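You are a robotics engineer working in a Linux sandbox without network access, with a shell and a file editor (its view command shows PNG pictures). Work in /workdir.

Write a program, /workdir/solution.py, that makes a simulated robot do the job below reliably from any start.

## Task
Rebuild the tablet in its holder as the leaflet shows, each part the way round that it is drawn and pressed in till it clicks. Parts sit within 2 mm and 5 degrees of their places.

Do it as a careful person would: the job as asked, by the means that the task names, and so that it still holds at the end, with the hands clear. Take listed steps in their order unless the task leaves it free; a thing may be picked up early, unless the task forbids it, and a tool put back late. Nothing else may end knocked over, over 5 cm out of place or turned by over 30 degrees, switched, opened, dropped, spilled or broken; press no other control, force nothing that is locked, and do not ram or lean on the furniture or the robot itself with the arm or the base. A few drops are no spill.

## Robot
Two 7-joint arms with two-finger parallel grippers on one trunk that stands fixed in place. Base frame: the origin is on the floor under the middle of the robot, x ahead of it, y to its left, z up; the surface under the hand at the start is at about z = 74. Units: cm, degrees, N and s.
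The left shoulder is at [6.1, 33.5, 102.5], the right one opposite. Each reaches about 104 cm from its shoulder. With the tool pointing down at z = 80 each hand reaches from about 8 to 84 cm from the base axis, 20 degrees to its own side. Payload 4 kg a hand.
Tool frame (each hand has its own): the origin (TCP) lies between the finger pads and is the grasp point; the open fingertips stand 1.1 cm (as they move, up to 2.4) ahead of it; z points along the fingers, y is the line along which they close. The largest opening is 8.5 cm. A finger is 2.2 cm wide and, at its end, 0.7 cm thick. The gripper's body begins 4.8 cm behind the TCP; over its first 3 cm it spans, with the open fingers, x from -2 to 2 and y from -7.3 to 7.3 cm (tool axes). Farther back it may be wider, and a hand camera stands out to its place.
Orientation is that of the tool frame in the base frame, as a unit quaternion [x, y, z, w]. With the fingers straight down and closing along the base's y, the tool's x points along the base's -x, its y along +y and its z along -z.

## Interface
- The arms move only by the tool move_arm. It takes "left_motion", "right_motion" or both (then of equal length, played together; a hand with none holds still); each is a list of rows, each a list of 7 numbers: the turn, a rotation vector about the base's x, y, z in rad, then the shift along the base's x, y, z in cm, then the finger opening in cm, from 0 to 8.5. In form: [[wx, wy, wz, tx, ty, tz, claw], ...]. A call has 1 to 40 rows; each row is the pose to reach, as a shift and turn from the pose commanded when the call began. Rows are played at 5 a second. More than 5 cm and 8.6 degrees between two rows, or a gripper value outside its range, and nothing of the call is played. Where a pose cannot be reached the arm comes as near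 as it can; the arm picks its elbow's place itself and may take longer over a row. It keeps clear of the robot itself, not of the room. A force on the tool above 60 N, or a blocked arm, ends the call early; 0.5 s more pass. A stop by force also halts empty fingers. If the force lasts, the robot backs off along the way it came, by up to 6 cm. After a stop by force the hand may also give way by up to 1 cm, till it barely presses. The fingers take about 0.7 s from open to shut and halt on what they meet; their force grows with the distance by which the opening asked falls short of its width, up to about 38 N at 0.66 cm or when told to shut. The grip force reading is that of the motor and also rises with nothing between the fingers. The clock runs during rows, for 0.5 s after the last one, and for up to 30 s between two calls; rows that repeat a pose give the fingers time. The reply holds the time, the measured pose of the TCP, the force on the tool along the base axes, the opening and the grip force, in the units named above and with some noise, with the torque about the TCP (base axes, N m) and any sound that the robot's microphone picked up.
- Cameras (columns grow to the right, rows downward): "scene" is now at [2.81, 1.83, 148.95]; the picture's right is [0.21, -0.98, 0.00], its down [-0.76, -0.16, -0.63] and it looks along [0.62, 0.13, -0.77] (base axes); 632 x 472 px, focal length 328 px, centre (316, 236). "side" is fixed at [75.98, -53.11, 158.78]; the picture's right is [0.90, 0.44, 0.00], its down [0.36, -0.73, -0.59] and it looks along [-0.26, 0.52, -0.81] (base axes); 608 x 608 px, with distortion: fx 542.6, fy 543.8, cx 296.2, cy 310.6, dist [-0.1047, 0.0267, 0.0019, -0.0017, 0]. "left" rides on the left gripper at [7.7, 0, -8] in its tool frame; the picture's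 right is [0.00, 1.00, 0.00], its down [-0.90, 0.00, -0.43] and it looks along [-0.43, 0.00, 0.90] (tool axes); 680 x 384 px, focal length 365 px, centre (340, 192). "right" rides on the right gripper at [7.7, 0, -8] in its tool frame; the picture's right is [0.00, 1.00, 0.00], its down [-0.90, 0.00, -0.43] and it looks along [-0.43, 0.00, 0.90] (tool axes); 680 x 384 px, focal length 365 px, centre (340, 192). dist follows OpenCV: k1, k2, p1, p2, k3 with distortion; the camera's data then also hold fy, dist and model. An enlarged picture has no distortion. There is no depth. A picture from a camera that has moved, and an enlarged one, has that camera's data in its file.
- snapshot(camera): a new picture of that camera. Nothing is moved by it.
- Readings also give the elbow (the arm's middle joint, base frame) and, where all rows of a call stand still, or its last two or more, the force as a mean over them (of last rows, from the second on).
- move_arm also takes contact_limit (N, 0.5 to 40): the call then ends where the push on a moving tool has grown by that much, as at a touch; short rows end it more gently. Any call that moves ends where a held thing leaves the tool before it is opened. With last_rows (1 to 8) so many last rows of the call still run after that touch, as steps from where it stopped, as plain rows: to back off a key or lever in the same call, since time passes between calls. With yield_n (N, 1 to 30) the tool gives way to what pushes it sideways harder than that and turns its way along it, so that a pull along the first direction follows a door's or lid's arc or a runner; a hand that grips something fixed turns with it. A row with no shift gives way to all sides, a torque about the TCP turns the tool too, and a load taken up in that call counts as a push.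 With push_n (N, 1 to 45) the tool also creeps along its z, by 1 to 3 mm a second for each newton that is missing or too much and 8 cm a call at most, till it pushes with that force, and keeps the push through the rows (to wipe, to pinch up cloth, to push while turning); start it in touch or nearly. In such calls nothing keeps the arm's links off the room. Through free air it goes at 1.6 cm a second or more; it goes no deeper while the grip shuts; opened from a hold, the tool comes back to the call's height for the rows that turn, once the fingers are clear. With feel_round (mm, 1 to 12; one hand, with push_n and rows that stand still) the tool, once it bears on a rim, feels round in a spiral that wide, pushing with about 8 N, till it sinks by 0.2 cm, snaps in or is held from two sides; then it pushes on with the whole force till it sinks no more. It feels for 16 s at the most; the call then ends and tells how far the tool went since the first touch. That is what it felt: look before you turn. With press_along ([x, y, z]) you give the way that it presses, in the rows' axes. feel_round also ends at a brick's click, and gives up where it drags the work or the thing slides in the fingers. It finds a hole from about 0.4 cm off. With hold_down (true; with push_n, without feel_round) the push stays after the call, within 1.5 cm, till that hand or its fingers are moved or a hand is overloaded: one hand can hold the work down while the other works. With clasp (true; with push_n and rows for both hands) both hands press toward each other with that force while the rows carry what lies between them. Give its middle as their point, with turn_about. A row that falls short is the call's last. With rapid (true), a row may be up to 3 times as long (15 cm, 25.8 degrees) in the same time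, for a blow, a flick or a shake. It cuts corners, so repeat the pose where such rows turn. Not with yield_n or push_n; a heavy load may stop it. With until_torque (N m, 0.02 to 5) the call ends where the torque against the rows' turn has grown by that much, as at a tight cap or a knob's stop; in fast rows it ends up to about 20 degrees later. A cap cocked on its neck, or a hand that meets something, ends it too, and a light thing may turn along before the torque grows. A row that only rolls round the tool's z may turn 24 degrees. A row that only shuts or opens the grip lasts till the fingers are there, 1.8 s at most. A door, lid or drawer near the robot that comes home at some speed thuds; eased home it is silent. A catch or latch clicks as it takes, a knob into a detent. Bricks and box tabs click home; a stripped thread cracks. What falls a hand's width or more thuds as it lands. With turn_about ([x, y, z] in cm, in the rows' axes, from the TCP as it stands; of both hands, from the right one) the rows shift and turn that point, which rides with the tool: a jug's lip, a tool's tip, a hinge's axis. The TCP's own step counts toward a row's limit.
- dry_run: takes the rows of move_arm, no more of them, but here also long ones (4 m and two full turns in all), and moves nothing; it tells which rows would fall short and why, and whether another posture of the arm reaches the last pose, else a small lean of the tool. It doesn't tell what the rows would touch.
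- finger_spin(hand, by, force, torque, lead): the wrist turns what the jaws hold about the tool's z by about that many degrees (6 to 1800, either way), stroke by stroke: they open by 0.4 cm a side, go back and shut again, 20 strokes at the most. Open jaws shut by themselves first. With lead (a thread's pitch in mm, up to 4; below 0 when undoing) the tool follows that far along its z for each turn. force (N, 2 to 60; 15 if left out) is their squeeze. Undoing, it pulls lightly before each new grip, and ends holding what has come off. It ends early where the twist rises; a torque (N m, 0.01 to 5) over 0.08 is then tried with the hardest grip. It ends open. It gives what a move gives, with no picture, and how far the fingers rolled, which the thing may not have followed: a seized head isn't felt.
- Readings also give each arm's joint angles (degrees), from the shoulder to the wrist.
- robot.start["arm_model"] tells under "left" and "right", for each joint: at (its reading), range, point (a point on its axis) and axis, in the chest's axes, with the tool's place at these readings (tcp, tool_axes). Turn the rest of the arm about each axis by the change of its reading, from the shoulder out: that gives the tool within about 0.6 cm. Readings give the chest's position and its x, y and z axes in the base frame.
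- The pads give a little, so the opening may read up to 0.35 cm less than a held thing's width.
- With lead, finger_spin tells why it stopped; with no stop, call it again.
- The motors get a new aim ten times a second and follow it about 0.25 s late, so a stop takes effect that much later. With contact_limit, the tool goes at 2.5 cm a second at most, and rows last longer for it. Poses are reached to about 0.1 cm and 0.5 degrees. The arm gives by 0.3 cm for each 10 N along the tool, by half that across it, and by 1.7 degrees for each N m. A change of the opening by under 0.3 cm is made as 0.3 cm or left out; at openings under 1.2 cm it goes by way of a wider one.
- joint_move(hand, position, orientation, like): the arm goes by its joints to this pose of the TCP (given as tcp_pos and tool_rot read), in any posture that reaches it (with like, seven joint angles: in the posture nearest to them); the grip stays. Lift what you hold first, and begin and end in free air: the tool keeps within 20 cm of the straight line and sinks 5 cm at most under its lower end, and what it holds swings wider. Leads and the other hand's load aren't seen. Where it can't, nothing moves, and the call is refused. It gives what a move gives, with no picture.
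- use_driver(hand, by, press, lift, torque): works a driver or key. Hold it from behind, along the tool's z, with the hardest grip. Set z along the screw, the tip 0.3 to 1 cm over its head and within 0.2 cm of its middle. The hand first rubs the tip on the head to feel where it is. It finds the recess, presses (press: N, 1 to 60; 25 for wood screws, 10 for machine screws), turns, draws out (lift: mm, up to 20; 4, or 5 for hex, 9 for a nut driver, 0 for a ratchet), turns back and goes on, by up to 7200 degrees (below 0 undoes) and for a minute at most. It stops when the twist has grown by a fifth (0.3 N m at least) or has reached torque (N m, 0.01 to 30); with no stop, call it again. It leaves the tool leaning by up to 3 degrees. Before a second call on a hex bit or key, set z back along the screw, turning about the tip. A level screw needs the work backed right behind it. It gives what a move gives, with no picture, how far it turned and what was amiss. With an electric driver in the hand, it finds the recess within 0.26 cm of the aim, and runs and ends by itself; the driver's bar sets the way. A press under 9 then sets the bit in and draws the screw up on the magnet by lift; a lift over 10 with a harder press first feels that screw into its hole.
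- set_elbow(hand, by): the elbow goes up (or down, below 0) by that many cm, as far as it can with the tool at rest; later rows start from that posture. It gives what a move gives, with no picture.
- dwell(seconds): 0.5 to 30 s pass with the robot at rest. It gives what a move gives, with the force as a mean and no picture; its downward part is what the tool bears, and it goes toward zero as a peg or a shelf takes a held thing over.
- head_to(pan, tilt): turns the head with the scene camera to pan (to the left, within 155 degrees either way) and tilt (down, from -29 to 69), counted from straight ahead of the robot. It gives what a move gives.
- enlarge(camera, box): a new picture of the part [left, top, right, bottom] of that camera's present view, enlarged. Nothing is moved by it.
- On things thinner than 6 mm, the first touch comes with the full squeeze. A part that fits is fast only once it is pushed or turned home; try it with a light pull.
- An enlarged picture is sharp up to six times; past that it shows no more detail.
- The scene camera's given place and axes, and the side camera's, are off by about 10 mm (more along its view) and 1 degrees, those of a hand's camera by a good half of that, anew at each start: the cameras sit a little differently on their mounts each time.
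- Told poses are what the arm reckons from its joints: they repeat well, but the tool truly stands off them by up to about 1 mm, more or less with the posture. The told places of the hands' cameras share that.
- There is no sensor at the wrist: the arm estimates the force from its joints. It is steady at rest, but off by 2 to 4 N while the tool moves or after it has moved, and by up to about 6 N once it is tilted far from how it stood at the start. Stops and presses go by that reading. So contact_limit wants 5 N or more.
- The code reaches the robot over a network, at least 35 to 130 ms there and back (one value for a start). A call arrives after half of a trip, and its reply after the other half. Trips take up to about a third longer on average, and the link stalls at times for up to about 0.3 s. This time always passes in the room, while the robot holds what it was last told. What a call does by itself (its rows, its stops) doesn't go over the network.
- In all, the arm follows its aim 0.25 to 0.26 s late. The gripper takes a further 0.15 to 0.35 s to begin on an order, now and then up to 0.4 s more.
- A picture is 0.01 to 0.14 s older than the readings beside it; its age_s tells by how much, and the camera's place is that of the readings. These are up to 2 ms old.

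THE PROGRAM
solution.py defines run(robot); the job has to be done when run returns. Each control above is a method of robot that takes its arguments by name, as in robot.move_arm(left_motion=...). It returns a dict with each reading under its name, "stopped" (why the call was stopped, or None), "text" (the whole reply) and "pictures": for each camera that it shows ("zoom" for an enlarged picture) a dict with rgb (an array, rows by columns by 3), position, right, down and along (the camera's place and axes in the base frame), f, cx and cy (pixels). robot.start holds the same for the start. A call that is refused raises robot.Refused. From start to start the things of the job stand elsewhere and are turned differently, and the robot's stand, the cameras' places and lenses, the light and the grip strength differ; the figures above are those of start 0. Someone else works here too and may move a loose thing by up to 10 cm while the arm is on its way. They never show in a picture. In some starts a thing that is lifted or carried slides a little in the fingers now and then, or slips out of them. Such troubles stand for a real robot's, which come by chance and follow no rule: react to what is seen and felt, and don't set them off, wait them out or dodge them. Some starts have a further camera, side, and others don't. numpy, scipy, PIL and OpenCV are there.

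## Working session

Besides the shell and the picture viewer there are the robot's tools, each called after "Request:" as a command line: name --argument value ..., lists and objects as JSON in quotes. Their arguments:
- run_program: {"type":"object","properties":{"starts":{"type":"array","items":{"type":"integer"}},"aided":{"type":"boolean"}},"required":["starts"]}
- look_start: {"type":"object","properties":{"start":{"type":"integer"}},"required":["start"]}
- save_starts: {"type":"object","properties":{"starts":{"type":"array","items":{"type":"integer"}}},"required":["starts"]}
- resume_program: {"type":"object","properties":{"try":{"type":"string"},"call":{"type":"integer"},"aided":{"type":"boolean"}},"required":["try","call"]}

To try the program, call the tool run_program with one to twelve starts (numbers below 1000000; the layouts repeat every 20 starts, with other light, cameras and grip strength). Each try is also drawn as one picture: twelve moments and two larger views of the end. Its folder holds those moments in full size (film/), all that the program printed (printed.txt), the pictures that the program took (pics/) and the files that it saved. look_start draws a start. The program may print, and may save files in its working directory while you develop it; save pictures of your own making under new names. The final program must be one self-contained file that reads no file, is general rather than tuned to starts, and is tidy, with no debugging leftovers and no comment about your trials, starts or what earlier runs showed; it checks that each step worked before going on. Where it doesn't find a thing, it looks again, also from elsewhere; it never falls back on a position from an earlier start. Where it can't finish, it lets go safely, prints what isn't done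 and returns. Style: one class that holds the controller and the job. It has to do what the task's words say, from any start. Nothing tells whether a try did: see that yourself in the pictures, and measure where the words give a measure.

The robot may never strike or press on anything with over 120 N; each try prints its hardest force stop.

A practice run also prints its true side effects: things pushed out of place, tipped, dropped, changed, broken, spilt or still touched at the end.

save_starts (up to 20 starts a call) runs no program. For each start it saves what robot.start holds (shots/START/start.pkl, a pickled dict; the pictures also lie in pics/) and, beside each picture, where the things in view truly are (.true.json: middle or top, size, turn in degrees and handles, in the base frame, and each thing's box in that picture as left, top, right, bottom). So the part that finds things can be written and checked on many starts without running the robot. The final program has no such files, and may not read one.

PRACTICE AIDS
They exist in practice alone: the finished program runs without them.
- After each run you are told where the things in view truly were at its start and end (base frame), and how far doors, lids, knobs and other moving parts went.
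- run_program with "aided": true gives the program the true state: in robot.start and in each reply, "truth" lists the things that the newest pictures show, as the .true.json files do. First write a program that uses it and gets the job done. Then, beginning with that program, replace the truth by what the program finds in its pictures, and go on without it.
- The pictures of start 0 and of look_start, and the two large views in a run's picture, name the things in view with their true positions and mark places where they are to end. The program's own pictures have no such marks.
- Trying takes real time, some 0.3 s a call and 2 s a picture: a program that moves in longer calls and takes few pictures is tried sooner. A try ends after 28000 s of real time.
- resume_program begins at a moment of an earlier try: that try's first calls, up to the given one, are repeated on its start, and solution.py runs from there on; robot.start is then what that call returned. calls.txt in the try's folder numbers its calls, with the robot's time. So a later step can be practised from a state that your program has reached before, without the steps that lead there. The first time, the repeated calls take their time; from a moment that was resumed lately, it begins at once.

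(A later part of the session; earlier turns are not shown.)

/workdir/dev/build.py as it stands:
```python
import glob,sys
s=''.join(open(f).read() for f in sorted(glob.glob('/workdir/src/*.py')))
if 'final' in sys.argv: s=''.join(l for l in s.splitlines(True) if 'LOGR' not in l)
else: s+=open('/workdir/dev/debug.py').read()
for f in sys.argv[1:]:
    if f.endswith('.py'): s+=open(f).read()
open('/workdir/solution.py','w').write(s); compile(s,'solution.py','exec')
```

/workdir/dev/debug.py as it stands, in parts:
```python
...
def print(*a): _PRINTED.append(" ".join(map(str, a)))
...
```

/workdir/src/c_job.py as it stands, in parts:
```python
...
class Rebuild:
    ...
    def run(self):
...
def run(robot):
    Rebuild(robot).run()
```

```bash
cd /workdir && python3 dev/build.py final && awk 'length>120' solution.py | wc -l && grep -c "LOGR" solution.py; cp solution.py backups/solution_v12.py && rm -rf backups/src_v12 && cp -r src backups/src_v12 && diff backups/solution_v11.py solution.py
```

```text
0
0
484c484
< MOTOR = part("vibration motor", [disc(0, 0, 0.6, 0.4, SILVER, 0), disc(0, 0, 0.42, 0.4, RED)], 1)
---
> MOTOR = part("vibration motor", [disc(0, 0, 0.6, 0.4, SILVER, 0), disc(0, 0, 0.42, 0.4, RED)], 1, low=0.03, clear=0.23)
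867a868,871
>         if match < 0.6 and base is TABLET:  # a grip may have lifted it onto the holder's rim
>             shifted = [fit([view], edges, known @ shift(u, v), 0.8, [0.5, 0.5, 0.1, 0, 0, 2])
>                        for u in (-1, 0, 1) for v in (-1, 0, 1)]
>             seen, match = best_of([(seen, match)] + [entry for entry in shifted if entry[1] > 0.72])
1528a1533,1545
>     def reseat(self, base):
>         """Draws the open tablet back into its holder if a grip has lifted it onto the holder's rim."""
>         hand = self.nearer_hand(self.holder[:3, 3])
>         for depth in (0, 0.5, 0.7, 0.9):
>             tablet = self.poses[TABLET.name]
>             way = to_vector(inverse(tablet) @ self.holder) * [1, 1, 0, 0, 0, 1]
>             if norm(way[:2]) < 0.3 and abs(way[5]) < 2:
>                 return
>             if depth:  # the first round only takes a better look; the longer way makes up for the arm's give
>                 self.draw(hand, tablet @ shift(0, -1.5), tablet @ from_vector(1.6 * way) @ inverse(tablet), 5.5, depth)
>             self.view_from_above(hand, self.holder[:3, 3], 22)
>             self.refresh(hand, base)
> 
1531c1548,1551
<         place, fresh = self.poses[base.name] @ seat, self.work.before is None
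---
>         fresh = self.work.before is None
>         if fresh and base is not COVER:
>             self.reseat(base)
>         place = self.poses[base.name] @ seat
```

Request:
run_program --starts '[108,109,110,111,112,114,115,116,118,119]'

```text
start 108: the program ran to its end; ended at 1499 s after 998 calls; force stops 1, the hardest at 60 N; side effects: none; picture: runs/060_start108/film.png
truly, at the start (base frame, cm): main board middle [73.4, 26.0, 75.7], turned -88.0 degrees; large camera middle [63.3, -27.5, 75.8], turned -109.0 degrees; small camera middle [54.8, -36.7, 75.8], turned -109.0 degrees; card reader middle [58.6, -43.7, 75.7], turned -13.0 degrees; vibration motor middle [50.9, -29.8, 75.7], turned -104.0 degrees; headphone socket middle [57.9, -26.0, 75.8], turned -104.0 degrees; charging board middle [49.4, -35.2, 75.7], turned -105.0 degrees; antenna module middle [61.7, -32.9, 75.7], turned -17.0 degrees; loudspeaker middle [52.5, -24.4, 75.8], turned -105.0 degrees; loudspeaker middle [47.8, -40.6, 75.8], turned -103.0 degrees; tablet battery middle [64.6, 30.5, 75.7], turned -87.0 degrees; tablet battery middle [64.9, 20.9, 75.7], turned -86.0 degrees; wide shield middle [60.1, -38.3, 75.7], turned -15.0 degrees; small shield middle [53.2, -42.1, 75.7], turned -109.0 degrees; back cover middle [80.7, -30.2, 77.0], turned -102.0 degrees; camera window middle [56.3, -31.4, 75.7], turned -109.0 degrees
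truly, at the end (base frame, cm): main board middle [64.2, -2.2, 76.2], turned -90.0 degrees; large camera middle [64.4, 5.0, 76.3], turned -90.0 degrees; card reader middle [61.9, 5.0, 76.2], turned -90.0 degrees; vibration motor middle [59.5, 5.0, 76.2], turned -91.0 degrees; headphone socket middle [64.5, -11.4, 76.2], turned -90.0 degrees; charging board middle [61.6, -11.2, 76.2], turned -90.0 degrees; antenna module middle [59.1, -11.0, 76.2], turned -90.0 degrees; loudspeaker middle [56.2, 5.0, 76.3], turned -91.0 degrees; loudspeaker middle [56.2, -11.0, 76.3], turned -90.0 degrees; tablet battery middle [58.5, -6.1, 76.2], turned -90.0 degrees; tablet battery middle [58.5, 0.1, 76.2], turned -90.0 degrees; wide shield middle [64.2, 0.4, 76.3], turned -90.0 degrees; small shield middle [64.2, -3.6, 76.3], turned -90.0 degrees; back cover middle [60.0, -3.0, 76.6], turned -90.0 degrees; camera window middle [64.5, 5.0, 77.0], turned -91.0 degrees; stand plate middle [57.8, -3.0, 77.0], turned -91.0 degrees
loudspeaker: the right arm stopped: stopped in row 6 (right hand): the held thing left the tool; the commanded pose is now the measured one
loudspeaker: it had to be turned over
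battery: the left arm stopped: stopped in row 6 (left hand): the held thing left the tool; the commanded pose is now the measured one
battery: it slipped out of the fingers
battery: there is no room for the fingers
battery: the left arm stopped: stopped in row 4 (left hand): the held thing left the tool; the commanded pose is now the measured one
back cover: it does not click in
The tablet is rebuilt.

start 109: the program ran to its end; ended at 1696 s after 1132 calls; force stops 0; side effects: none; picture: runs/060_start109/film.png
truly, at the start (base frame, cm): main board middle [72.7, 40.2, 75.7], turned -94.0 degrees; large camera middle [76.3, -7.1, 75.8], turned -96.0 degrees; small camera middle [70.0, -18.0, 75.8], turned -96.0 degrees; card reader middle [75.3, -23.9, 75.7], turned 0.0 degrees; vibration motor middle [64.8, -12.1, 75.7], turned -92.0 degrees; headphone socket middle [70.7, -6.8, 75.8], turned -91.0 degrees; charging board middle [64.4, -17.7, 75.7], turned -92.0 degrees; antenna module middle [76.0, -12.7, 75.7], turned -4.0 degrees; loudspeaker middle [65.1, -6.5, 75.8], turned -92.0 degrees; loudspeaker middle [64.1, -23.2, 75.8], turned -90.0 degrees; tablet battery middle [64.5, 45.6, 75.7], turned -93.0 degrees; tablet battery middle [63.8, 36.0, 75.7], turned -93.0 degrees; wide shield middle [75.6, -18.3, 75.7], turned -3.0 degrees; small shield middle [69.7, -23.6, 75.7], turned -96.0 degrees; back cover middle [95.9, -10.2, 77.0], turned -79.0 degrees; camera window middle [70.4, -12.4, 75.7], turned -96.0 degrees
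truly, at the end (base frame, cm): main board middle [74.2, 12.8, 76.2], turned -90.0 degrees; large camera middle [74.4, 20.0, 76.3], turned 90.0 degrees; small camera middle [74.5, 6.0, 76.2], turned -90.0 degrees; card reader middle [71.9, 20.1, 76.2], turned -90.0 degrees; vibration motor middle [69.5, 20.1, 76.2], turned 107.0 degrees; headphone socket middle [74.5, 3.6, 76.2], turned -91.0 degrees; charging board middle [71.6, 3.9, 76.2], turned -90.0 degrees; antenna module middle [69.1, 4.1, 76.2], turned -90.0 degrees; loudspeaker middle [66.2, 20.1, 76.3], turned -90.0 degrees; loudspeaker middle [66.2, 4.1, 76.3], turned -90.0 degrees; tablet battery middle [68.5, 9.0, 76.2], turned -90.0 degrees; tablet battery middle [68.5, 15.2, 76.2], turned -90.0 degrees; wide shield middle [74.2, 15.4, 76.3], turned -90.0 degrees; small shield middle [74.2, 11.4, 76.3], turned -90.0 degrees; back cover middle [70.0, 12.1, 76.6], turned -90.0 degrees; camera window middle [74.5, 20.0, 77.0], turned -90.0 degrees
large camera: the left arm stopped: stopped in row 4 (left hand): the held thing left the tool; the commanded pose is now the measured one
vibration motor: the grip missed it
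vibration motor: it is not to be seen
vibration motor: it had to be turned over
headphone socket: it lies the wrong way round
camera window: the right arm stopped: stopped in row 1 (right hand): the held thing left the tool; the commanded pose is now the measured one
The tablet is rebuilt.

start 110: the program ran to its end; ended at 984 s after 749 calls; force stops 0; side effects: none; picture: runs/060_start110/film.png
truly, at the start (base frame, cm): main board middle [73.3, 40.0, 75.7], turned -84.0 degrees; large camera middle [60.0, -6.9, 75.8], turned -70.0 degrees; small camera middle [59.1, -19.4, 75.8], turned -71.0 degrees; card reader middle [66.4, -22.5, 75.7], turned 25.0 degrees; vibration motor middle [51.8, -16.3, 75.7], turned -66.0 degrees; headphone socket middle [54.9, -9.0, 75.8], turned -65.0 degrees; charging board middle [53.9, -21.5, 75.7], turned -66.0 degrees; antenna module middle [62.2, -12.1, 75.7], turned 22.0 degrees; loudspeaker middle [49.7, -11.1, 75.8], turned -67.0 degrees; loudspeaker middle [56.0, -26.7, 75.8], turned -65.0 degrees; tablet battery middle [64.2, 43.9, 75.7], turned -83.0 degrees; tablet battery middle [65.2, 34.4, 75.7], turned -83.0 degrees; wide shield middle [64.3, -17.3, 75.7], turned 23.0 degrees; small shield middle [61.2, -24.6, 75.7], turned -71.0 degrees; back cover middle [83.3, -9.5, 77.0], turned -85.0 degrees; camera window middle [57.0, -14.2, 75.7], turned -70.0 degrees
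truly, at the end (base frame, cm): main board middle [64.2, 12.8, 76.2], turned -90.0 degrees; large camera middle [64.4, 20.0, 76.3], turned -90.0 degrees; small camera middle [64.5, 6.0, 76.2], turned -89.0 degrees; card reader middle [61.9, 20.0, 76.2], turned -90.0 degrees; vibration motor middle [59.5, 20.0, 76.2], turned -91.0 degrees; headphone socket middle [64.5, 3.6, 76.2], turned -90.0 degrees; charging board middle [61.6, 3.8, 76.2], turned -90.0 degrees; antenna module middle [59.1, 4.0, 76.2], turned -90.0 degrees; loudspeaker middle [56.2, 4.0, 76.3], turned -89.0 degrees; loudspeaker middle [56.2, 20.0, 76.3], turned -90.0 degrees; tablet battery middle [58.5, 8.9, 76.2], turned -90.0 degrees; tablet battery middle [58.5, 15.1, 76.2], turned -90.0 degrees; wide shield middle [64.2, 15.4, 76.3], turned -90.0 degrees; small shield middle [64.2, 11.4, 76.3], turned -90.0 degrees; back cover middle [60.0, 12.0, 76.6], turned -90.0 degrees; camera window middle [64.4, 20.0, 77.0], turned -90.0 degrees
The tablet is rebuilt.

start 111: the program ran to its end; ended at 981 s after 762 calls; force stops 0; side effects: none; picture: runs/060_start111/film.png
truly, at the start (base frame, cm): main board middle [64.4, 24.7, 75.7], turned -105.0 degrees; large camera middle [67.7, -22.2, 75.8], turned -93.0 degrees; small camera middle [62.0, -33.3, 75.8], turned -94.0 degrees; card reader middle [67.5, -39.0, 75.7], turned 3.0 degrees; vibration motor middle [56.4, -27.7, 75.7], turned -89.0 degrees; headphone socket middle [62.1, -22.1, 75.8], turned -88.0 degrees; charging board middle [56.4, -33.3, 75.7], turned -89.0 degrees; antenna module middle [67.6, -27.8, 75.7], turned -1.0 degrees; loudspeaker middle [56.5, -22.1, 75.8], turned -90.0 degrees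; loudspeaker middle [56.3, -38.9, 75.8], turned -87.0 degrees; tablet battery middle [57.4, 31.6, 75.7], turned -104.0 degrees; tablet battery middle [54.8, 22.3, 75.7], turned -104.0 degrees; wide shield middle [67.6, -33.4, 75.7], turned 0.0 degrees; small shield middle [61.9, -38.9, 75.7], turned -94.0 degrees; back cover middle [81.3, -29.4, 77.0], turned -100.0 degrees; camera window middle [62.0, -27.7, 75.7], turned -93.0 degrees
truly, at the end (base frame, cm): main board middle [64.2, -2.1, 76.2], turned -90.0 degrees; large camera middle [64.4, 5.1, 76.3], turned -90.0 degrees; small camera middle [64.5, -8.9, 76.2], turned -90.0 degrees; card reader middle [61.9, 5.1, 76.2], turned -90.0 degrees; vibration motor middle [59.5, 5.1, 76.2], turned -91.0 degrees; headphone socket middle [64.5, -11.3, 76.2], turned -90.0 degrees; charging board middle [61.6, -11.1, 76.2], turned -90.0 degrees; antenna module middle [59.1, -10.9, 76.2], turned -90.0 degrees; loudspeaker middle [56.2, -10.9, 76.3], turned -90.0 degrees; loudspeaker middle [56.2, 5.1, 76.3], turned -90.0 degrees; tablet battery middle [58.5, -6.0, 76.2], turned -90.0 degrees; tablet battery middle [58.5, 0.2, 76.2], turned -90.0 degrees; wide shield middle [64.2, 0.5, 76.3], turned -90.0 degrees; small shield middle [64.2, -3.5, 76.3], turned -90.0 degrees; back cover middle [60.0, -2.9, 76.6], turned -90.0 degrees; camera window middle [64.4, 5.1, 77.0], turned -90.0 degrees
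The tablet is rebuilt.

start 112: the program ran to its end; ended at 1001 s after 767 calls; force stops 0; side effects: none; picture: runs/060_start112/film.png
truly, at the start (base frame, cm): main board middle [74.3, 28.1, 75.7], turned -87.0 degrees; large camera middle [57.4, -20.4, 75.8], turned -100.0 degrees; small camera middle [50.5, -30.8, 75.8], turned -100.0 degrees; card reader middle [55.3, -37.1, 75.7], turned -4.0 degrees; vibration motor middle [45.6, -24.6, 75.7], turned -96.0 degrees; headphone socket middle [51.9, -19.7, 75.8], turned -95.0 degrees; charging board middle [44.9, -30.1, 75.7], turned -96.0 degrees; antenna module middle [56.7, -26.0, 75.7], turned -8.0 degrees; loudspeaker middle [46.3, -19.0, 75.8], turned -96.0 degrees; loudspeaker middle [44.2, -35.7, 75.8], turned -94.0 degrees; tablet battery middle [65.5, 32.5, 75.7], turned -86.0 degrees; tablet battery middle [66.0, 22.9, 75.7], turned -86.0 degrees; wide shield middle [56.0, -31.5, 75.7], turned -7.0 degrees; small shield middle [49.8, -36.4, 75.7], turned -100.0 degrees; back cover middle [73.9, -28.3, 77.0], turned -114.0 degrees; camera window middle [51.2, -25.3, 75.7], turned -100.0 degrees
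truly, at the end (base frame, cm): main board middle [64.2, 2.8, 76.2], turned -90.0 degrees; large camera middle [64.4, 10.0, 76.3], turned -90.0 degrees; small camera middle [64.5, -4.0, 76.2], turned -90.0 degrees; card reader middle [61.9, 10.0, 76.2], turned -90.0 degrees; vibration motor middle [59.5, 10.0, 76.2], turned -91.0 degrees; headphone socket middle [64.5, -6.4, 76.2], turned -91.0 degrees; charging board middle [61.6, -6.2, 76.2], turned -90.0 degrees; antenna module middle [59.1, -6.0, 76.2], turned -90.0 degrees; loudspeaker middle [56.2, -6.0, 76.3], turned -90.0 degrees; loudspeaker middle [56.2, 10.0, 76.3], turned -91.0 degrees; tablet battery middle [58.5, -1.1, 76.2], turned -90.0 degrees; tablet battery middle [58.5, 5.1, 76.2], turned -90.0 degrees; wide shield middle [64.2, 5.4, 76.3], turned -90.0 degrees; small shield middle [64.2, 1.4, 76.3], turned -90.0 degrees; back cover middle [60.0, 2.0, 76.6], turned -90.0 degrees; camera window middle [64.4, 10.0, 77.0], turned -91.0 degrees
camera window: the right arm stopped: stopped in row 16 (right hand): the held thing left the tool; the commanded pose is now the measured one
The tablet is rebuilt.

start 114: the program ran to its end; ended at 967 s after 723 calls; force stops 0; side effects: none; picture: runs/060_start114/film.png
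truly, at the start (base frame, cm): main board middle [63.0, 27.6, 75.7], turned -84.0 degrees; large camera middle [65.4, -27.2, 75.8], turned -119.0 degrees; small camera middle [55.4, -34.8, 75.8], turned -119.0 degrees; card reader middle [58.0, -42.3, 75.7], turned -23.0 degrees; vibration motor middle [52.9, -27.3, 75.7], turned -114.0 degrees; headphone socket middle [60.4, -24.8, 75.8], turned -113.0 degrees; charging board middle [50.4, -32.4, 75.7], turned -114.0 degrees; antenna module middle [62.9, -32.3, 75.7], turned -26.0 degrees; loudspeaker middle [55.3, -22.3, 75.8], turned -115.0 degrees; loudspeaker middle [48.0, -37.4, 75.8], turned -113.0 degrees; tablet battery middle [53.9, 31.4, 75.7], turned -82.0 degrees; tablet battery middle [55.0, 21.9, 75.7], turned -82.0 degrees; wide shield middle [60.5, -37.3, 75.7], turned -25.0 degrees; small shield middle [53.0, -39.9, 75.7], turned -119.0 degrees; back cover middle [80.2, -29.2, 77.0], turned -99.0 degrees; camera window middle [57.9, -29.8, 75.7], turned -118.0 degrees
truly, at the end (base frame, cm): main board middle [64.2, -2.2, 76.2], turned -90.0 degrees; large camera middle [64.4, 5.0, 76.3], turned -90.0 degrees; card reader middle [61.9, 5.0, 76.2], turned -90.0 degrees; headphone socket middle [64.5, -11.4, 76.2], turned -90.0 degrees; charging board middle [61.6, -11.2, 76.2], turned -90.0 degrees; antenna module middle [59.1, -11.0, 76.2], turned -90.0 degrees; loudspeaker middle [56.2, 5.0, 76.3], turned -90.0 degrees; loudspeaker middle [56.2, -11.0, 76.3], turned -90.0 degrees; tablet battery middle [58.5, -6.1, 76.2], turned -90.0 degrees; tablet battery middle [58.5, 0.1, 76.2], turned -90.0 degrees; wide shield middle [64.2, 0.4, 76.3], turned -90.0 degrees; small shield middle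 [64.2, -3.6, 76.3], turned -91.0 degrees; back cover middle [60.0, -3.0, 76.6], turned -90.0 degrees; camera window middle [64.4, 5.0, 77.0], turned -89.0 degrees; stand plate middle [57.8, -3.0, 77.0], turned -89.0 degrees; parts board middle [56.7, -32.3, 74.9], turned -116.0 degrees
The tablet is rebuilt.

start 115: the program ran to its end; ended at 1382 s after 945 calls; force stops 0; side effects: none; picture: runs/060_start115/film.png
truly, at the start (base frame, cm): main board middle [78.3, 28.2, 75.7], turned -93.0 degrees; large camera middle [59.5, -22.3, 75.8], turned -92.0 degrees; small camera middle [54.1, -33.6, 75.8], turned -92.0 degrees; card reader middle [59.8, -39.1, 75.7], turned 4.0 degrees; vibration motor middle [48.4, -28.1, 75.7], turned -87.0 degrees; headphone socket middle [53.9, -22.4, 75.8], turned -86.0 degrees; charging board middle [48.5, -33.7, 75.7], turned -87.0 degrees; antenna module middle [59.6, -27.9, 75.7], turned 1.0 degrees; loudspeaker middle [48.3, -22.5, 75.8], turned -88.0 degrees; loudspeaker middle [48.6, -39.3, 75.8], turned -86.0 degrees; tablet battery middle [70.0, 33.5, 75.7], turned -92.0 degrees; tablet battery middle [69.4, 23.9, 75.7], turned -92.0 degrees; wide shield middle [59.7, -33.5, 75.7], turned 2.0 degrees; small shield middle [54.2, -39.2, 75.7], turned -92.0 degrees; back cover middle [83.5, -34.7, 77.0], turned -63.0 degrees; camera window middle [54.0, -28.0, 75.7], turned -91.0 degrees
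truly, at the end (base frame, cm): main board middle [69.2, -2.2, 76.2], turned -90.0 degrees; large camera middle [69.4, 5.0, 76.3], turned -91.0 degrees; small camera middle [69.5, -9.0, 76.2], turned -91.0 degrees; card reader middle [66.9, 5.0, 76.2], turned -90.0 degrees; vibration motor middle [64.5, 5.0, 76.2], turned -72.0 degrees; headphone socket middle [69.5, -11.4, 76.2], turned -90.0 degrees; charging board middle [66.6, -11.2, 76.2], turned -89.0 degrees; antenna module middle [64.1, -11.0, 76.2], turned -90.0 degrees; loudspeaker middle [61.2, -11.0, 76.3], turned -91.0 degrees; loudspeaker middle [61.2, 5.0, 76.3], turned -91.0 degrees; tablet battery middle [63.5, -6.1, 76.2], turned -90.0 degrees; tablet battery middle [63.5, 0.1, 76.2], turned -90.0 degrees; wide shield middle [69.2, 0.4, 76.3], turned -90.0 degrees; small shield middle [69.2, -3.6, 76.3], turned -90.0 degrees; back cover middle [65.0, -3.0, 76.6], turned -90.0 degrees; camera window middle [69.4, 5.0, 77.0], turned -90.0 degrees
battery: the left arm stopped: stopped in row 2 (left hand): the held thing left the tool; the commanded pose is now the measured one
battery: the left arm stopped: stopped in row 10 (left hand): the held thing left the tool; the commanded pose is now the measured one
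battery: the grip missed it
battery: the grip missed it
battery: it had to be drawn clear
white plate: the left arm stopped: stopped in row 5 (left hand): the held thing left the tool; the commanded pose is now the measured one
white plate: the left arm stopped: stopped in row 5 (left hand): the held thing left the tool; the commanded pose is now the measured one
white plate: the left arm stopped: stopped in row 4 (left hand): the held thing left the tool; the commanded pose is now the measured one
white plate: the left arm stopped: stopped in row 4 (left hand): the held thing left the tool; the commanded pose is now the measured one
The tablet is rebuilt.

start 116: the program ran to its end; ended at 995 s after 714 calls; force stops 0; side effects: none; picture: runs/060_start116/film.png
truly, at the start (base frame, cm): main board middle [62.3, 39.1, 75.7], turned -101.0 degrees; large camera middle [59.4, -9.0, 75.8], turned -110.0 degrees; small camera middle [50.8, -18.1, 75.8], turned -110.0 degrees; card reader middle [54.5, -25.1, 75.7], turned -14.0 degrees; vibration motor middle [47.1, -11.1, 75.7], turned -105.0 degrees; headphone socket middle [54.0, -7.4, 75.8], turned -104.0 degrees; charging board middle [45.4, -16.5, 75.7], turned -105.0 degrees; antenna module middle [57.8, -14.4, 75.7], turned -17.0 degrees; loudspeaker middle [48.7, -5.7, 75.8], turned -106.0 degrees; loudspeaker middle [43.8, -21.8, 75.8], turned -104.0 degrees; tablet battery middle [54.8, 45.5, 75.7], turned -100.0 degrees; tablet battery middle [52.9, 36.1, 75.7], turned -100.0 degrees; wide shield middle [56.1, -19.7, 75.7], turned -16.0 degrees; small shield middle [49.1, -23.5, 75.7], turned -110.0 degrees; back cover middle [71.1, -23.8, 77.0], turned -89.0 degrees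; camera window middle [52.4, -12.7, 75.7], turned -109.0 degrees
truly, at the end (base frame, cm): main board middle [64.2, 12.8, 76.2], turned -90.0 degrees; large camera middle [64.4, 20.0, 76.3], turned -90.0 degrees; small camera middle [64.5, 6.0, 76.2], turned -91.0 degrees; card reader middle [61.9, 20.0, 76.2], turned -89.0 degrees; vibration motor middle [59.5, 20.0, 76.2], turned -90.0 degrees; headphone socket middle [64.5, 3.6, 76.2], turned -91.0 degrees; charging board middle [61.6, 3.8, 76.2], turned -91.0 degrees; antenna module middle [59.1, 4.0, 76.2], turned -90.0 degrees; loudspeaker middle [56.2, 4.0, 76.3], turned -90.0 degrees; loudspeaker middle [56.2, 20.0, 76.3], turned -90.0 degrees; tablet battery middle [58.5, 8.9, 76.2], turned -90.0 degrees; tablet battery middle [58.5, 15.1, 76.2], turned -90.0 degrees; small shield middle [64.2, 11.4, 76.3], turned -91.0 degrees; back cover middle [60.0, 12.0, 76.6], turned -90.0 degrees; camera window middle [64.4, 20.0, 77.0], turned -90.0 degrees; stand plate middle [57.8, 12.0, 77.0], turned -90.0 degrees
The tablet is rebuilt.

start 118: the program ran to its end; ended at 961 s after 725 calls; force stops 0; side effects: none; picture: runs/060_start118/film.png
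truly, at the start (base frame, cm): main board middle [69.4, 29.7, 75.7], turned -98.0 degrees; large camera middle [67.1, -20.5, 75.8], turned -91.0 degrees; small camera middle [61.8, -31.9, 75.8], turned -91.0 degrees; card reader middle [67.5, -37.3, 75.7], turned 5.0 degrees; vibration motor middle [56.0, -26.5, 75.7], turned -87.0 degrees; headphone socket middle [61.5, -20.7, 75.8], turned -86.0 degrees; charging board middle [56.2, -32.0, 75.7], turned -87.0 degrees; antenna module middle [67.2, -26.1, 75.7], turned 1.0 degrees; loudspeaker middle [55.9, -20.9, 75.8], turned -87.0 degrees; loudspeaker middle [56.3, -37.6, 75.8], turned -85.0 degrees; tablet battery middle [61.5, 35.7, 75.7], turned -97.0 degrees; tablet battery middle [60.2, 26.2, 75.7], turned -97.0 degrees; wide shield middle [67.4, -31.7, 75.7], turned 2.0 degrees; small shield middle [61.9, -37.5, 75.7], turned -91.0 degrees; back cover middle [80.5, -29.5, 77.0], turned -79.0 degrees; camera window middle [61.6, -26.3, 75.7], turned -91.0 degrees
truly, at the end (base frame, cm): main board middle [64.2, 2.8, 76.2], turned -90.0 degrees; large camera middle [64.4, 10.0, 76.3], turned -90.0 degrees; card reader middle [61.9, 10.0, 76.2], turned -90.0 degrees; vibration motor middle [59.5, 10.0, 76.2], turned -90.0 degrees; headphone socket middle [64.5, -6.4, 76.2], turned -92.0 degrees; charging board middle [61.6, -6.2, 76.2], turned -91.0 degrees; antenna module middle [59.1, -6.0, 76.2], turned -90.0 degrees; loudspeaker middle [56.2, -6.0, 76.3], turned -90.0 degrees; loudspeaker middle [56.2, 10.0, 76.3], turned -91.0 degrees; tablet battery middle [58.5, -1.1, 76.2], turned -90.0 degrees; tablet battery middle [58.5, 5.1, 76.2], turned -90.0 degrees; wide shield middle [64.2, 5.4,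 76.3], turned -90.0 degrees; small shield middle [64.2, 1.4, 76.3], turned -89.0 degrees; back cover middle [60.0, 2.0, 76.6], turned -90.0 degrees; camera window middle [64.4, 10.1, 77.0], turned -92.0 degrees; stand plate middle [57.8, 2.0, 77.0], turned -89.0 degrees
The tablet is rebuilt.

start 119: the program ran to its end; ended at 980 s after 748 calls; force stops 0; side effects: none; picture: runs/060_start119/film.png
truly, at the start (base frame, cm): main board middle [65.3, 39.6, 75.7], turned -63.0 degrees; large camera middle [60.6, -13.7, 75.8], turned -90.0 degrees; small camera middle [55.7, -25.2, 75.8], turned -90.0 degrees; card reader middle [61.6, -30.5, 75.7], turned 6.0 degrees; vibration motor middle [49.8, -19.9, 75.7], turned -85.0 degrees; headphone socket middle [55.0, -14.0, 75.8], turned -84.0 degrees; charging board middle [50.1, -25.5, 75.7], turned -85.0 degrees; antenna module middle [60.9, -19.3, 75.7], turned 3.0 degrees; loudspeaker middle [49.5, -14.3, 75.8], turned -86.0 degrees; loudspeaker middle [50.4, -31.1, 75.8], turned -84.0 degrees; tablet battery middle [55.4, 40.0, 75.7], turned -62.0 degrees; tablet battery middle [59.7, 31.5, 75.7], turned -62.0 degrees; wide shield middle [61.3, -24.9, 75.7], turned 4.0 degrees; small shield middle [56.0, -30.8, 75.7], turned -90.0 degrees; back cover middle [84.3, -13.9, 77.0], turned -73.0 degrees; camera window middle [55.4, -19.6, 75.7], turned -89.0 degrees
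truly, at the end (base frame, cm): main board middle [64.2, 7.8, 76.2], turned -90.0 degrees; card reader middle [61.9, 15.0, 76.2], turned -90.0 degrees; vibration motor middle [59.5, 15.0, 76.2], turned -91.0 degrees; headphone socket middle [64.5, -1.4, 76.2], turned -90.0 degrees; charging board middle [61.6, -1.2, 76.2], turned -90.0 degrees; antenna module middle [59.1, -1.0, 76.2], turned -90.0 degrees; loudspeaker middle [56.2, 15.0, 76.3], turned -90.0 degrees; loudspeaker middle [56.2, -1.0, 76.3], turned -90.0 degrees; tablet battery middle [58.5, 3.9, 76.2], turned -90.0 degrees; tablet battery middle [58.5, 10.1, 76.2], turned -90.0 degrees; wide shield middle [64.2, 10.4, 76.3], turned -90.0 degrees; small shield middle [64.2, 6.4, 76.3], turned -90.0 degrees; back cover middle [60.0, 7.0, 76.6], turned -90.0 degrees; camera window middle [64.4, 15.0, 77.0], turned -90.0 degrees; stand plate middle [57.8, 7.0, 77.0], turned -90.0 degrees; parts board middle [57.9, 35.9, 74.7], turned -63.0 degrees
The tablet is rebuilt.
```

```bash
cd /workdir; cat > dev/reds.py <<'E'
# usage: reds.py RUNDIR -> numbers of zoom pictures with much red (the motor close up)
import sys,glob,cv2,numpy as np
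out=[]
for f in sorted(glob.glob('/workdir/runs/'+sys.argv[1]+'/pics/*_zoom.png'),key=lambda f:int(f.split('/')[-1].split('_')[0])):
    im=cv2.imread(f)[::4,::4].astype(float); b,g,r=im[...,0],im[...,1],im[...,2]
    if np.mean((r>2.0*g)&(r>2.0*b)&(r>40))>0.006: out.append(int(f.split('/')[-1].split('_')[0]))
print(*out)
E
python3 dev/reds.py 060_start109; python3 dev/reds.py 060_start115; ls runs/060_start109/pics | grep png | awk -F_ '$1>300 && $1<400' | tr '\n' ' '
```

```text
52 402 404 532 534 538 540 547 550 558 567 611 619 628
290 292 300 303 311 322 342
303_left.png 305_left.png 306_zoom.png 315_right.png 318_zoom.png 320_zoom.png 324_zoom.png 326_zoom.png 330_left.png 332_left.png 333_zoom.png 336_zoom.png 338_zoom.png 344_zoom.png 345_zoom.png 353_zoom.png 354_zoom.png 359_right.png 362_zoom.png 364_zoom.png 368_right.png 370_right.png 371_zoom.png 374_zoom.png 375_zoom.png 381_zoom.png 382_zoom.png 392_zoom.png 393_zoom.png 397_right.png 
```

```bash
cd /workdir && ls runs/060_start109/pics | grep png | awk -F_ '$1>396 && $1<445' | tr '\n' ' '; echo; ls runs/060_start115/pics | grep png | awk -F_ '$1>285 && $1<346' | tr '\n' ' '; python3 - <<'E'
import glob,cv2,numpy as np
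def tile(run,a,b):
    fs=[f for f in sorted(glob.glob('/workdir/runs/'+run+'/pics/*.png')) if a<=int(f.split('/')[-1].split('_')[0])<=b]
    out=[]
    for f in fs:
        im=cv2.resize(cv2.imread(f),(408,230),interpolation=cv2.INTER_AREA); cv2.putText(im,run[-3:]+' '+f.split('/')[-1][:-4],(3,14),0,0.5,(0,255,255),1); out.append(im)
    return out
t=tile('060_start109',402,425)[:8]+tile('060_start115',290,342)[:16]
while len(t)%4: t.append(t[0]*0)
cv2.imwrite('/workdir/dev/a.png',np.vstack([np.hstack(t[i:i+4]) for i in range(0,len(t),4)]))
E
```

```text
397_right.png 402_zoom.png 404_zoom.png 413_right.png 415_zoom.png 417_zoom.png 420_zoom.png 422_zoom.png 426_zoom.png 428_zoom.png 432_zoom.png 434_zoom.png 437_right.png 438_zoom.png 440_right.png 441_zoom.png 442_zoom.png 444_right.png 
287_right.png 290_zoom.png 292_zoom.png 297_right.png 299_right.png 300_zoom.png 303_zoom.png 304_zoom.png 310_zoom.png 311_zoom.png 321_zoom.png 322_zoom.png 326_right.png 330_zoom.png 332_zoom.png 336_right.png 338_right.png 339_zoom.png 342_zoom.png 343_zoom.png 
```

View /workdir/dev/a.png

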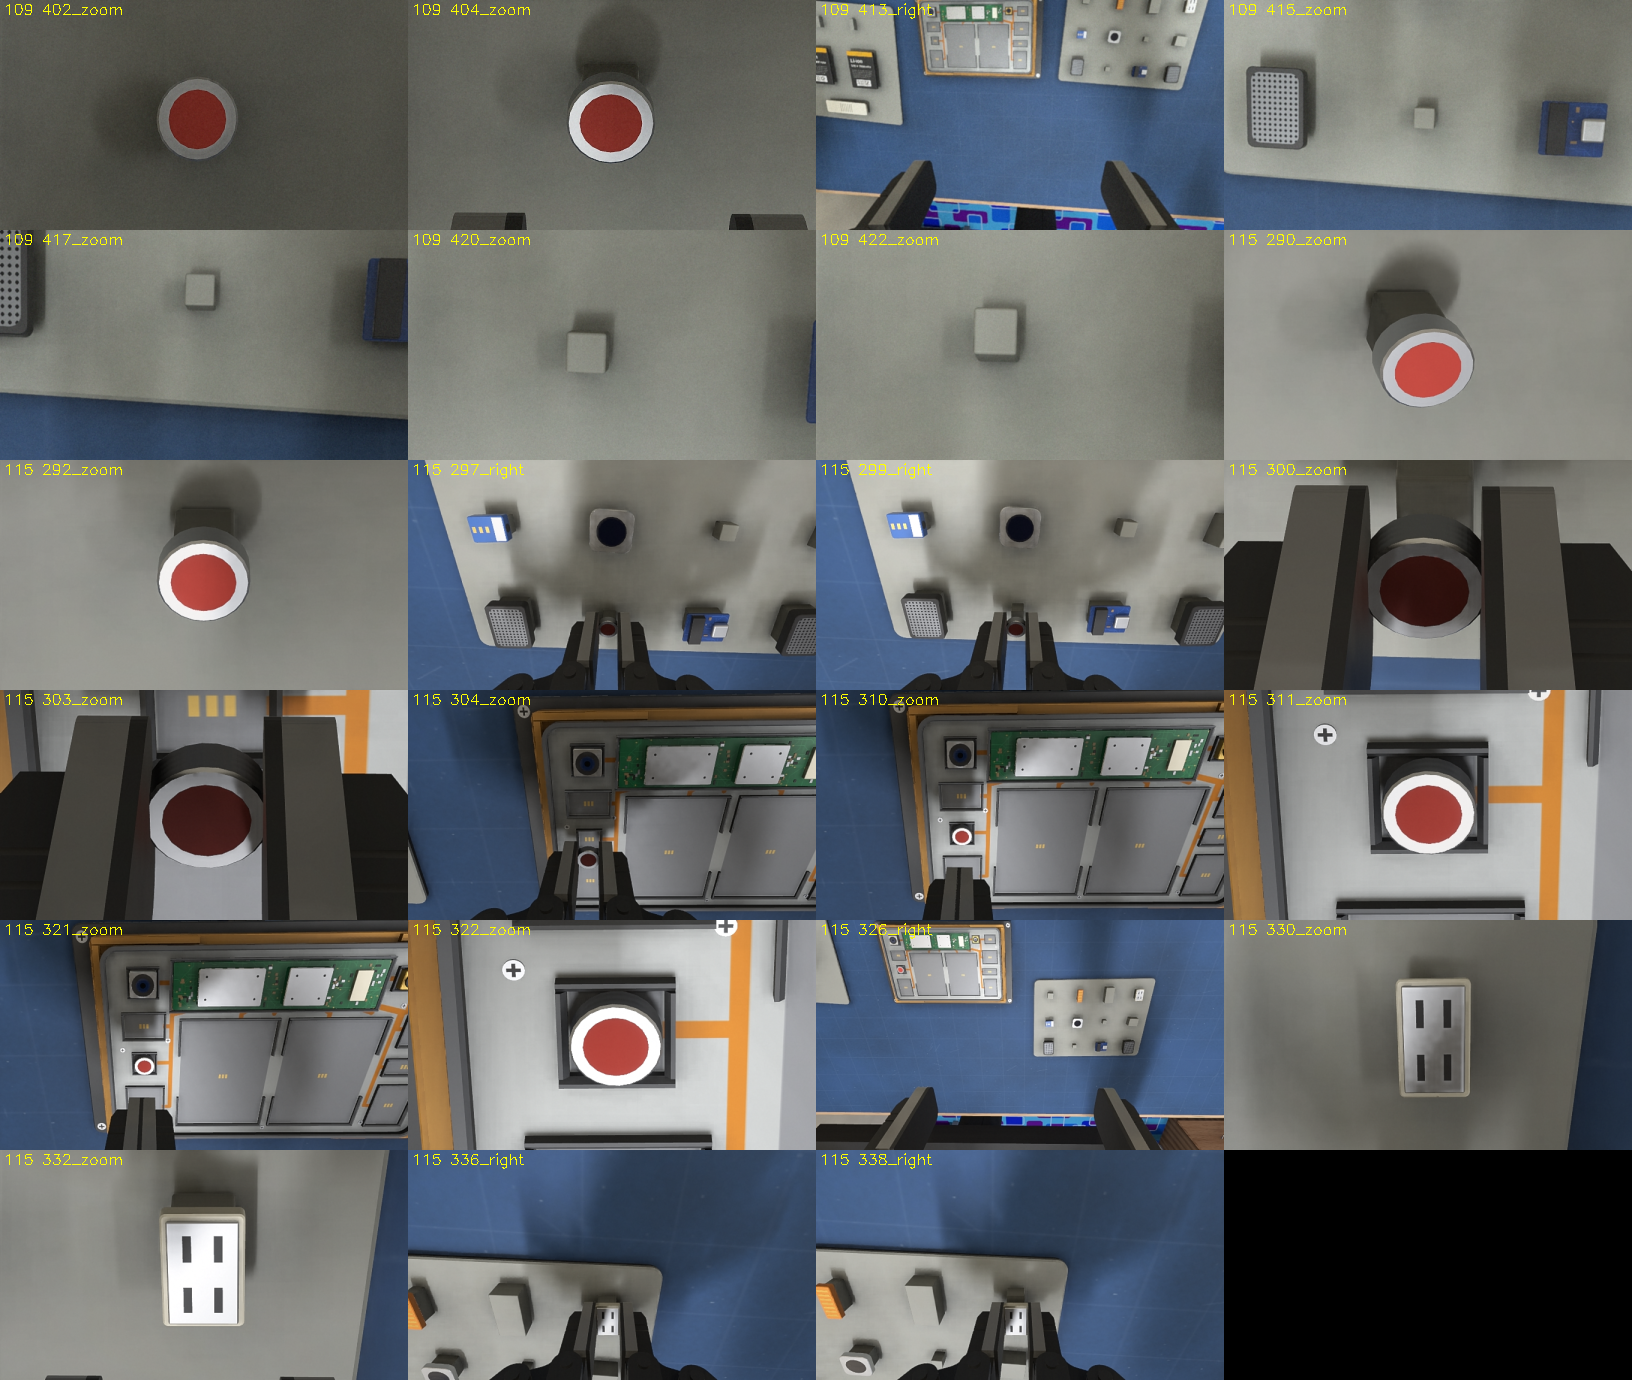

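```bash
cd /workdir && ls runs/060_start109/pics | grep png | awk -F_ '$1>444 && $1<536' | tr '\n' ' '; sed -n '385,395p' runs/060_start109/calls.txt | tr '\n' ';'; python3 - <<'E'
import glob,cv2,numpy as np
fs=[f for f in sorted(glob.glob('/workdir/runs/060_start109/pics/*.png')) if 396<=int(f.split('/')[-1].split('_')[0])<=512 and ('zoom' not in f or int(f.split('/')[-1].split('_')[0])>485)]
out=[]
for f in fs[:2]+fs[-10:]:
    im=cv2.resize(cv2.imread(f),(544,307),interpolation=cv2.INTER_AREA); cv2.putText(im,f.split('/')[-1][:-4],(3,14),0,0.5,(0,255,255),1); out.append(im)
while len(out)%3: out.append(out[0]*0)
cv2.imwrite('/workdir/dev/a.png',np.vstack([np.hstack(out[i:i+3]) for i in range(0,len(out),3)]))
E
```

```text
446_right.png 448_right.png 449_zoom.png 451_right.png 452_zoom.png 453_zoom.png 456_left.png 458_left.png 462_right.png 465_left.png 466_zoom.png 471_right.png 473_zoom.png 475_zoom.png 477_zoom.png 479_zoom.png 484_zoom.png 486_zoom.png 488_left.png 492_left.png 494_left.png 497_zoom.png 507_zoom.png 509_zoom.png 513_right.png 515_right.png 516_zoom.png 529_right.png 532_zoom.png 534_zoom.png 385 587.1 s move_arm;386 588.6 s joint_move;387 592.0 s move_arm;388 592.1 s enlarge;389 593.3 s move_arm;390 593.4 s enlarge;391 600.2 s move_arm;392 600.3 s snapshot;393 600.5 s enlarge;394 601.9 s move_arm;395 601.9 s snapshot;
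```

View /workdir/dev/a.png

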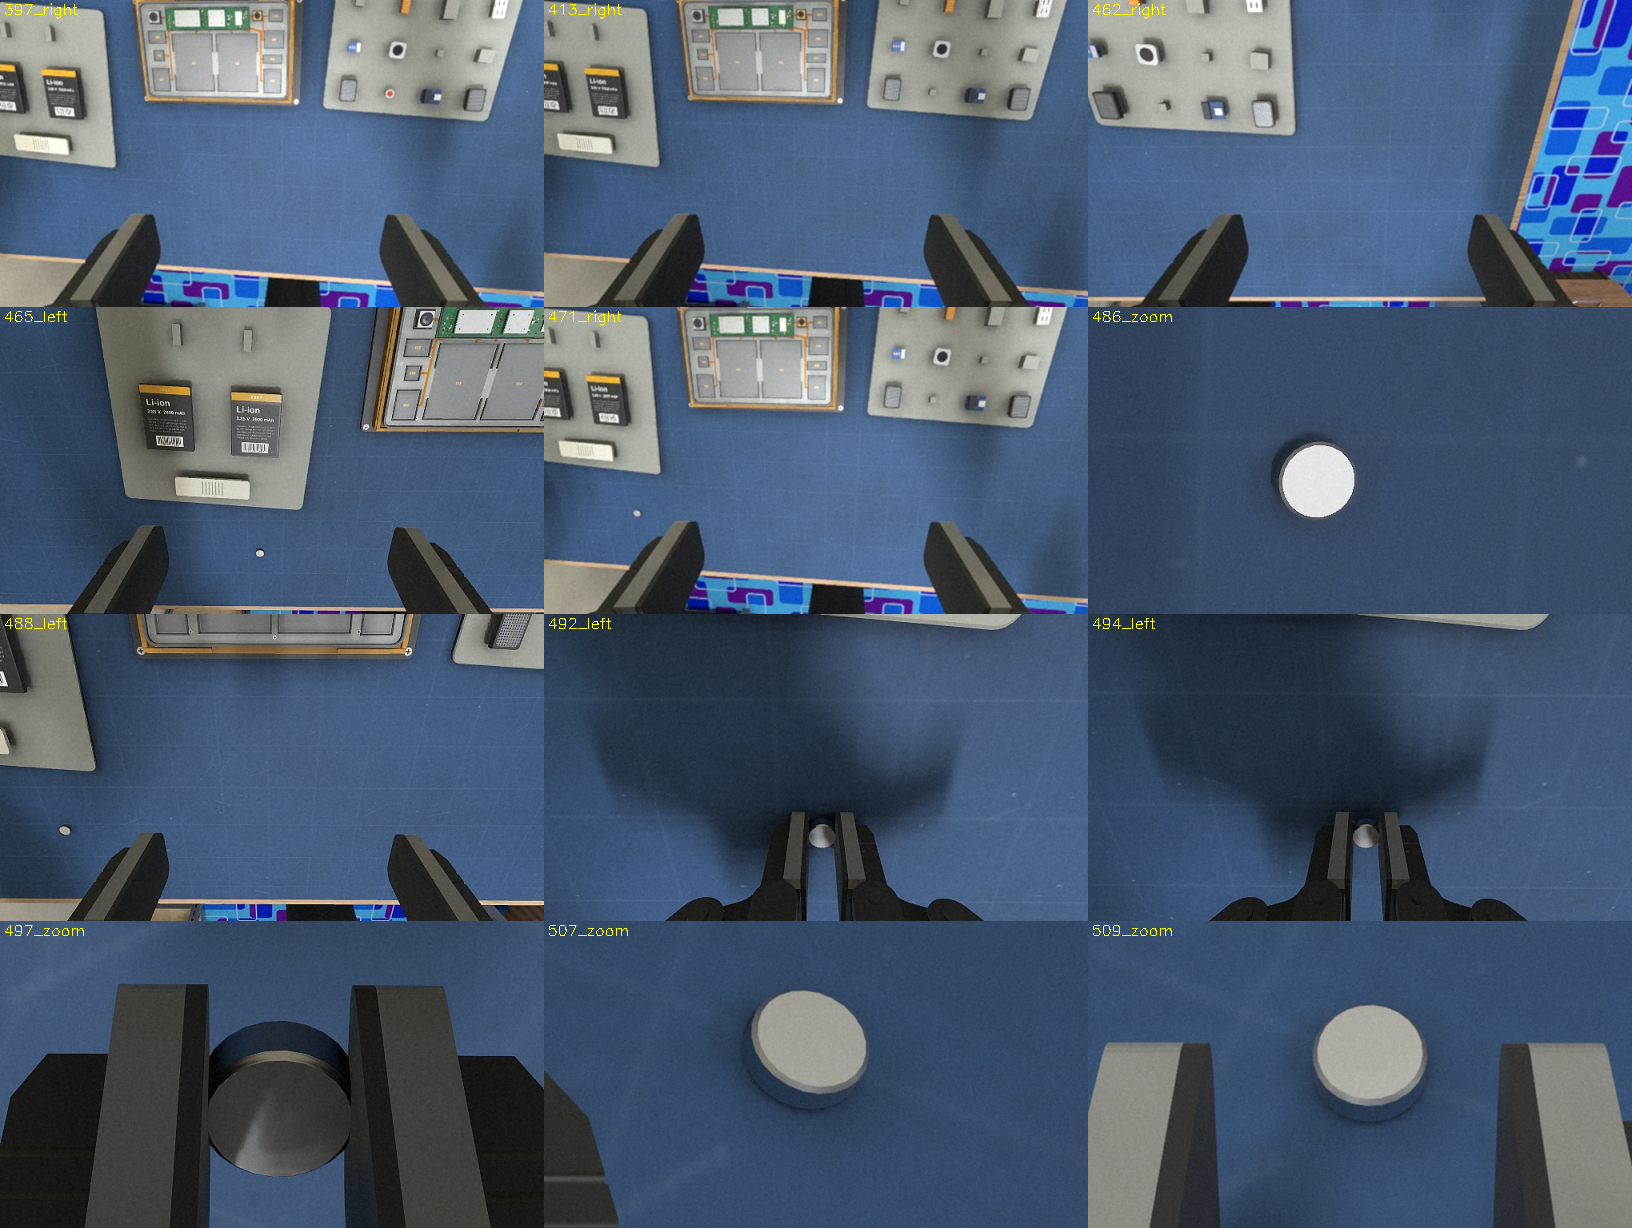

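```bash
cd /workdir && cp backups/solution_v11.py solution.py && cat runs/060_start108/printed.txt | tail -3; tail -215 runs/060_start108/calls.txt | awk '{printf "%s:%s:%s ", $1,int($2),substr($4,1,1)}' | fold -w 200; echo; ls runs/060_start108/pics | grep png | awk -F_ '$1>850' | sort -n | tr '\n' ' '
```

```text
battery: the left arm stopped: stopped in row 4 (left hand): the held thing left the tool; the commanded pose is now the measured one
back cover: it does not click in
The tablet is rebuilt.
784:1171:e 785:1172:m 786:1175:m 787:1177:m 788:1177:s 789:1178:m 790:1178:s 791:1178:e 792:1180:m 793:1182:m 794:1182:e 795:1182:e 796:1183:m 797:1185:m 798:1187:m 799:1188:m 800:1190:m 801:1190:e 80
2:1190:e 803:1191:m 804:1193:m 805:1195:m 806:1196:m 807:1197:m 808:1198:m 809:1199:m 810:1199:e 811:1200:e 812:1203:m 813:1205:j 814:1209:m 815:1209:s 816:1210:e 817:1216:j 818:1220:m 819:1220:s 820:
1222:m 821:1222:e 822:1223:m 823:1223:e 824:1227:m 825:1229:m 826:1231:m 827:1235:m 828:1243:m 829:1244:m 830:1248:m 831:1248:s 832:1248:e 833:1250:m 834:1255:m 835:1257:m 836:1258:m 837:1266:j 838:12
69:m 839:1269:e 840:1271:m 841:1274:m 842:1277:m 843:1278:m 844:1279:m 845:1280:e 846:1281:m 847:1283:m 848:1284:m 849:1285:m 850:1287:m 851:1288:m 852:1289:m 853:1291:m 854:1293:m 855:1295:m 856:1297
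:m 857:1298:m 858:1300:m 859:1301:m 860:1302:m 861:1303:m 862:1305:m 863:1307:m 864:1308:m 865:1310:m 866:1312:m 867:1313:m 868:1315:m 869:1316:m 870:1317:m 871:1318:m 872:1320:m 873:1322:m 874:1324:m
 875:1326:m 876:1327:m 877:1329:m 878:1330:m 879:1334:m 880:1338:j 881:1342:m 882:1342:s 883:1345:m 884:1345:e 885:1346:m 886:1346:e 887:1353:m 888:1354:e 889:1355:m 890:1358:m 891:1360:m 892:1362:m 8
93:1363:m 894:1363:e 895:1364:m 896:1368:m 897:1369:m 898:1370:m 899:1372:m 900:1373:m 901:1374:e 902:1375:m 903:1377:m 904:1378:m 905:1379:m 906:1381:m 907:1382:m 908:1383:m 909:1385:m 910:1386:m 911
:1388:m 912:1390:m 913:1391:m 914:1393:m 915:1394:m 916:1395:m 917:1396:m 918:1398:m 919:1399:m 920:1401:m 921:1401:e 922:1405:m 923:1407:j 924:1411:m 925:1411:s 926:1414:m 927:1416:m 928:1416:e 929:1
417:m 930:1417:e 931:1418:m 932:1420:m 933:1422:m 934:1422:s 935:1423:m 936:1423:s 937:1424:e 938:1425:m 939:1428:m 940:1428:e 941:1428:e 942:1429:m 943:1431:m 944:1432:m 945:1434:m 946:1436:m 947:143
6:e 948:1436:e 949:1437:m 950:1439:m 951:1440:m 952:1441:m 953:1442:m 954:1444:m 955:1445:m 956:1446:m 957:1448:m 958:1450:m 959:1450:e 960:1450:e 961:1453:m 962:1454:j 963:1458:m 964:1458:s 965:1460:
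m 966:1462:m 967:1462:e 968:1463:m 969:1463:e 970:1464:m 971:1466:m 972:1468:m 973:1468:s 974:1469:m 975:1469:s 976:1470:e 977:1471:m 978:1474:m 979:1474:e 980:1475:e 981:1476:m 982:1478:m 983:1479:m 
984:1481:m 985:1482:m 986:1483:e 987:1483:e 988:1484:m 989:1486:m 990:1488:m 991:1489:m 992:1490:m 993:1491:m 994:1492:m 995:1492:e 996:1493:e 997:1497:m 998:1498:j 
851_zoom.png 852_zoom.png 858_zoom.png 859_zoom.png 867_zoom.png 868_zoom.png 872_right.png 873_zoom.png 876_right.png 878_zoom.png 880_zoom.png 889_left.png 890_zoom.png 897_zoom.png 903_zoom.png 941_right.png 943_zoom.png 945_zoom.png 947_zoom.png 953_zoom.png 961_zoom.png 981_zoom.png 985_left.png 988_zoom.png 990_zoom.png 994_left.png 996_left.png 997_zoom.png 1000_zoom.png 1001_zoom.png 1007_zoom.png 1008_zoom.png 1020_zoom.png 1021_zoom.png 1025_right.png 1028_zoom.png 1030_zoom.png 1034_right.png 1036_right.png 1037_zoom.png 1040_zoom.png 1041_zoom.png 1047_zoom.png 1048_zoom.png 1056_zoom.png 1057_zoom.png 
```

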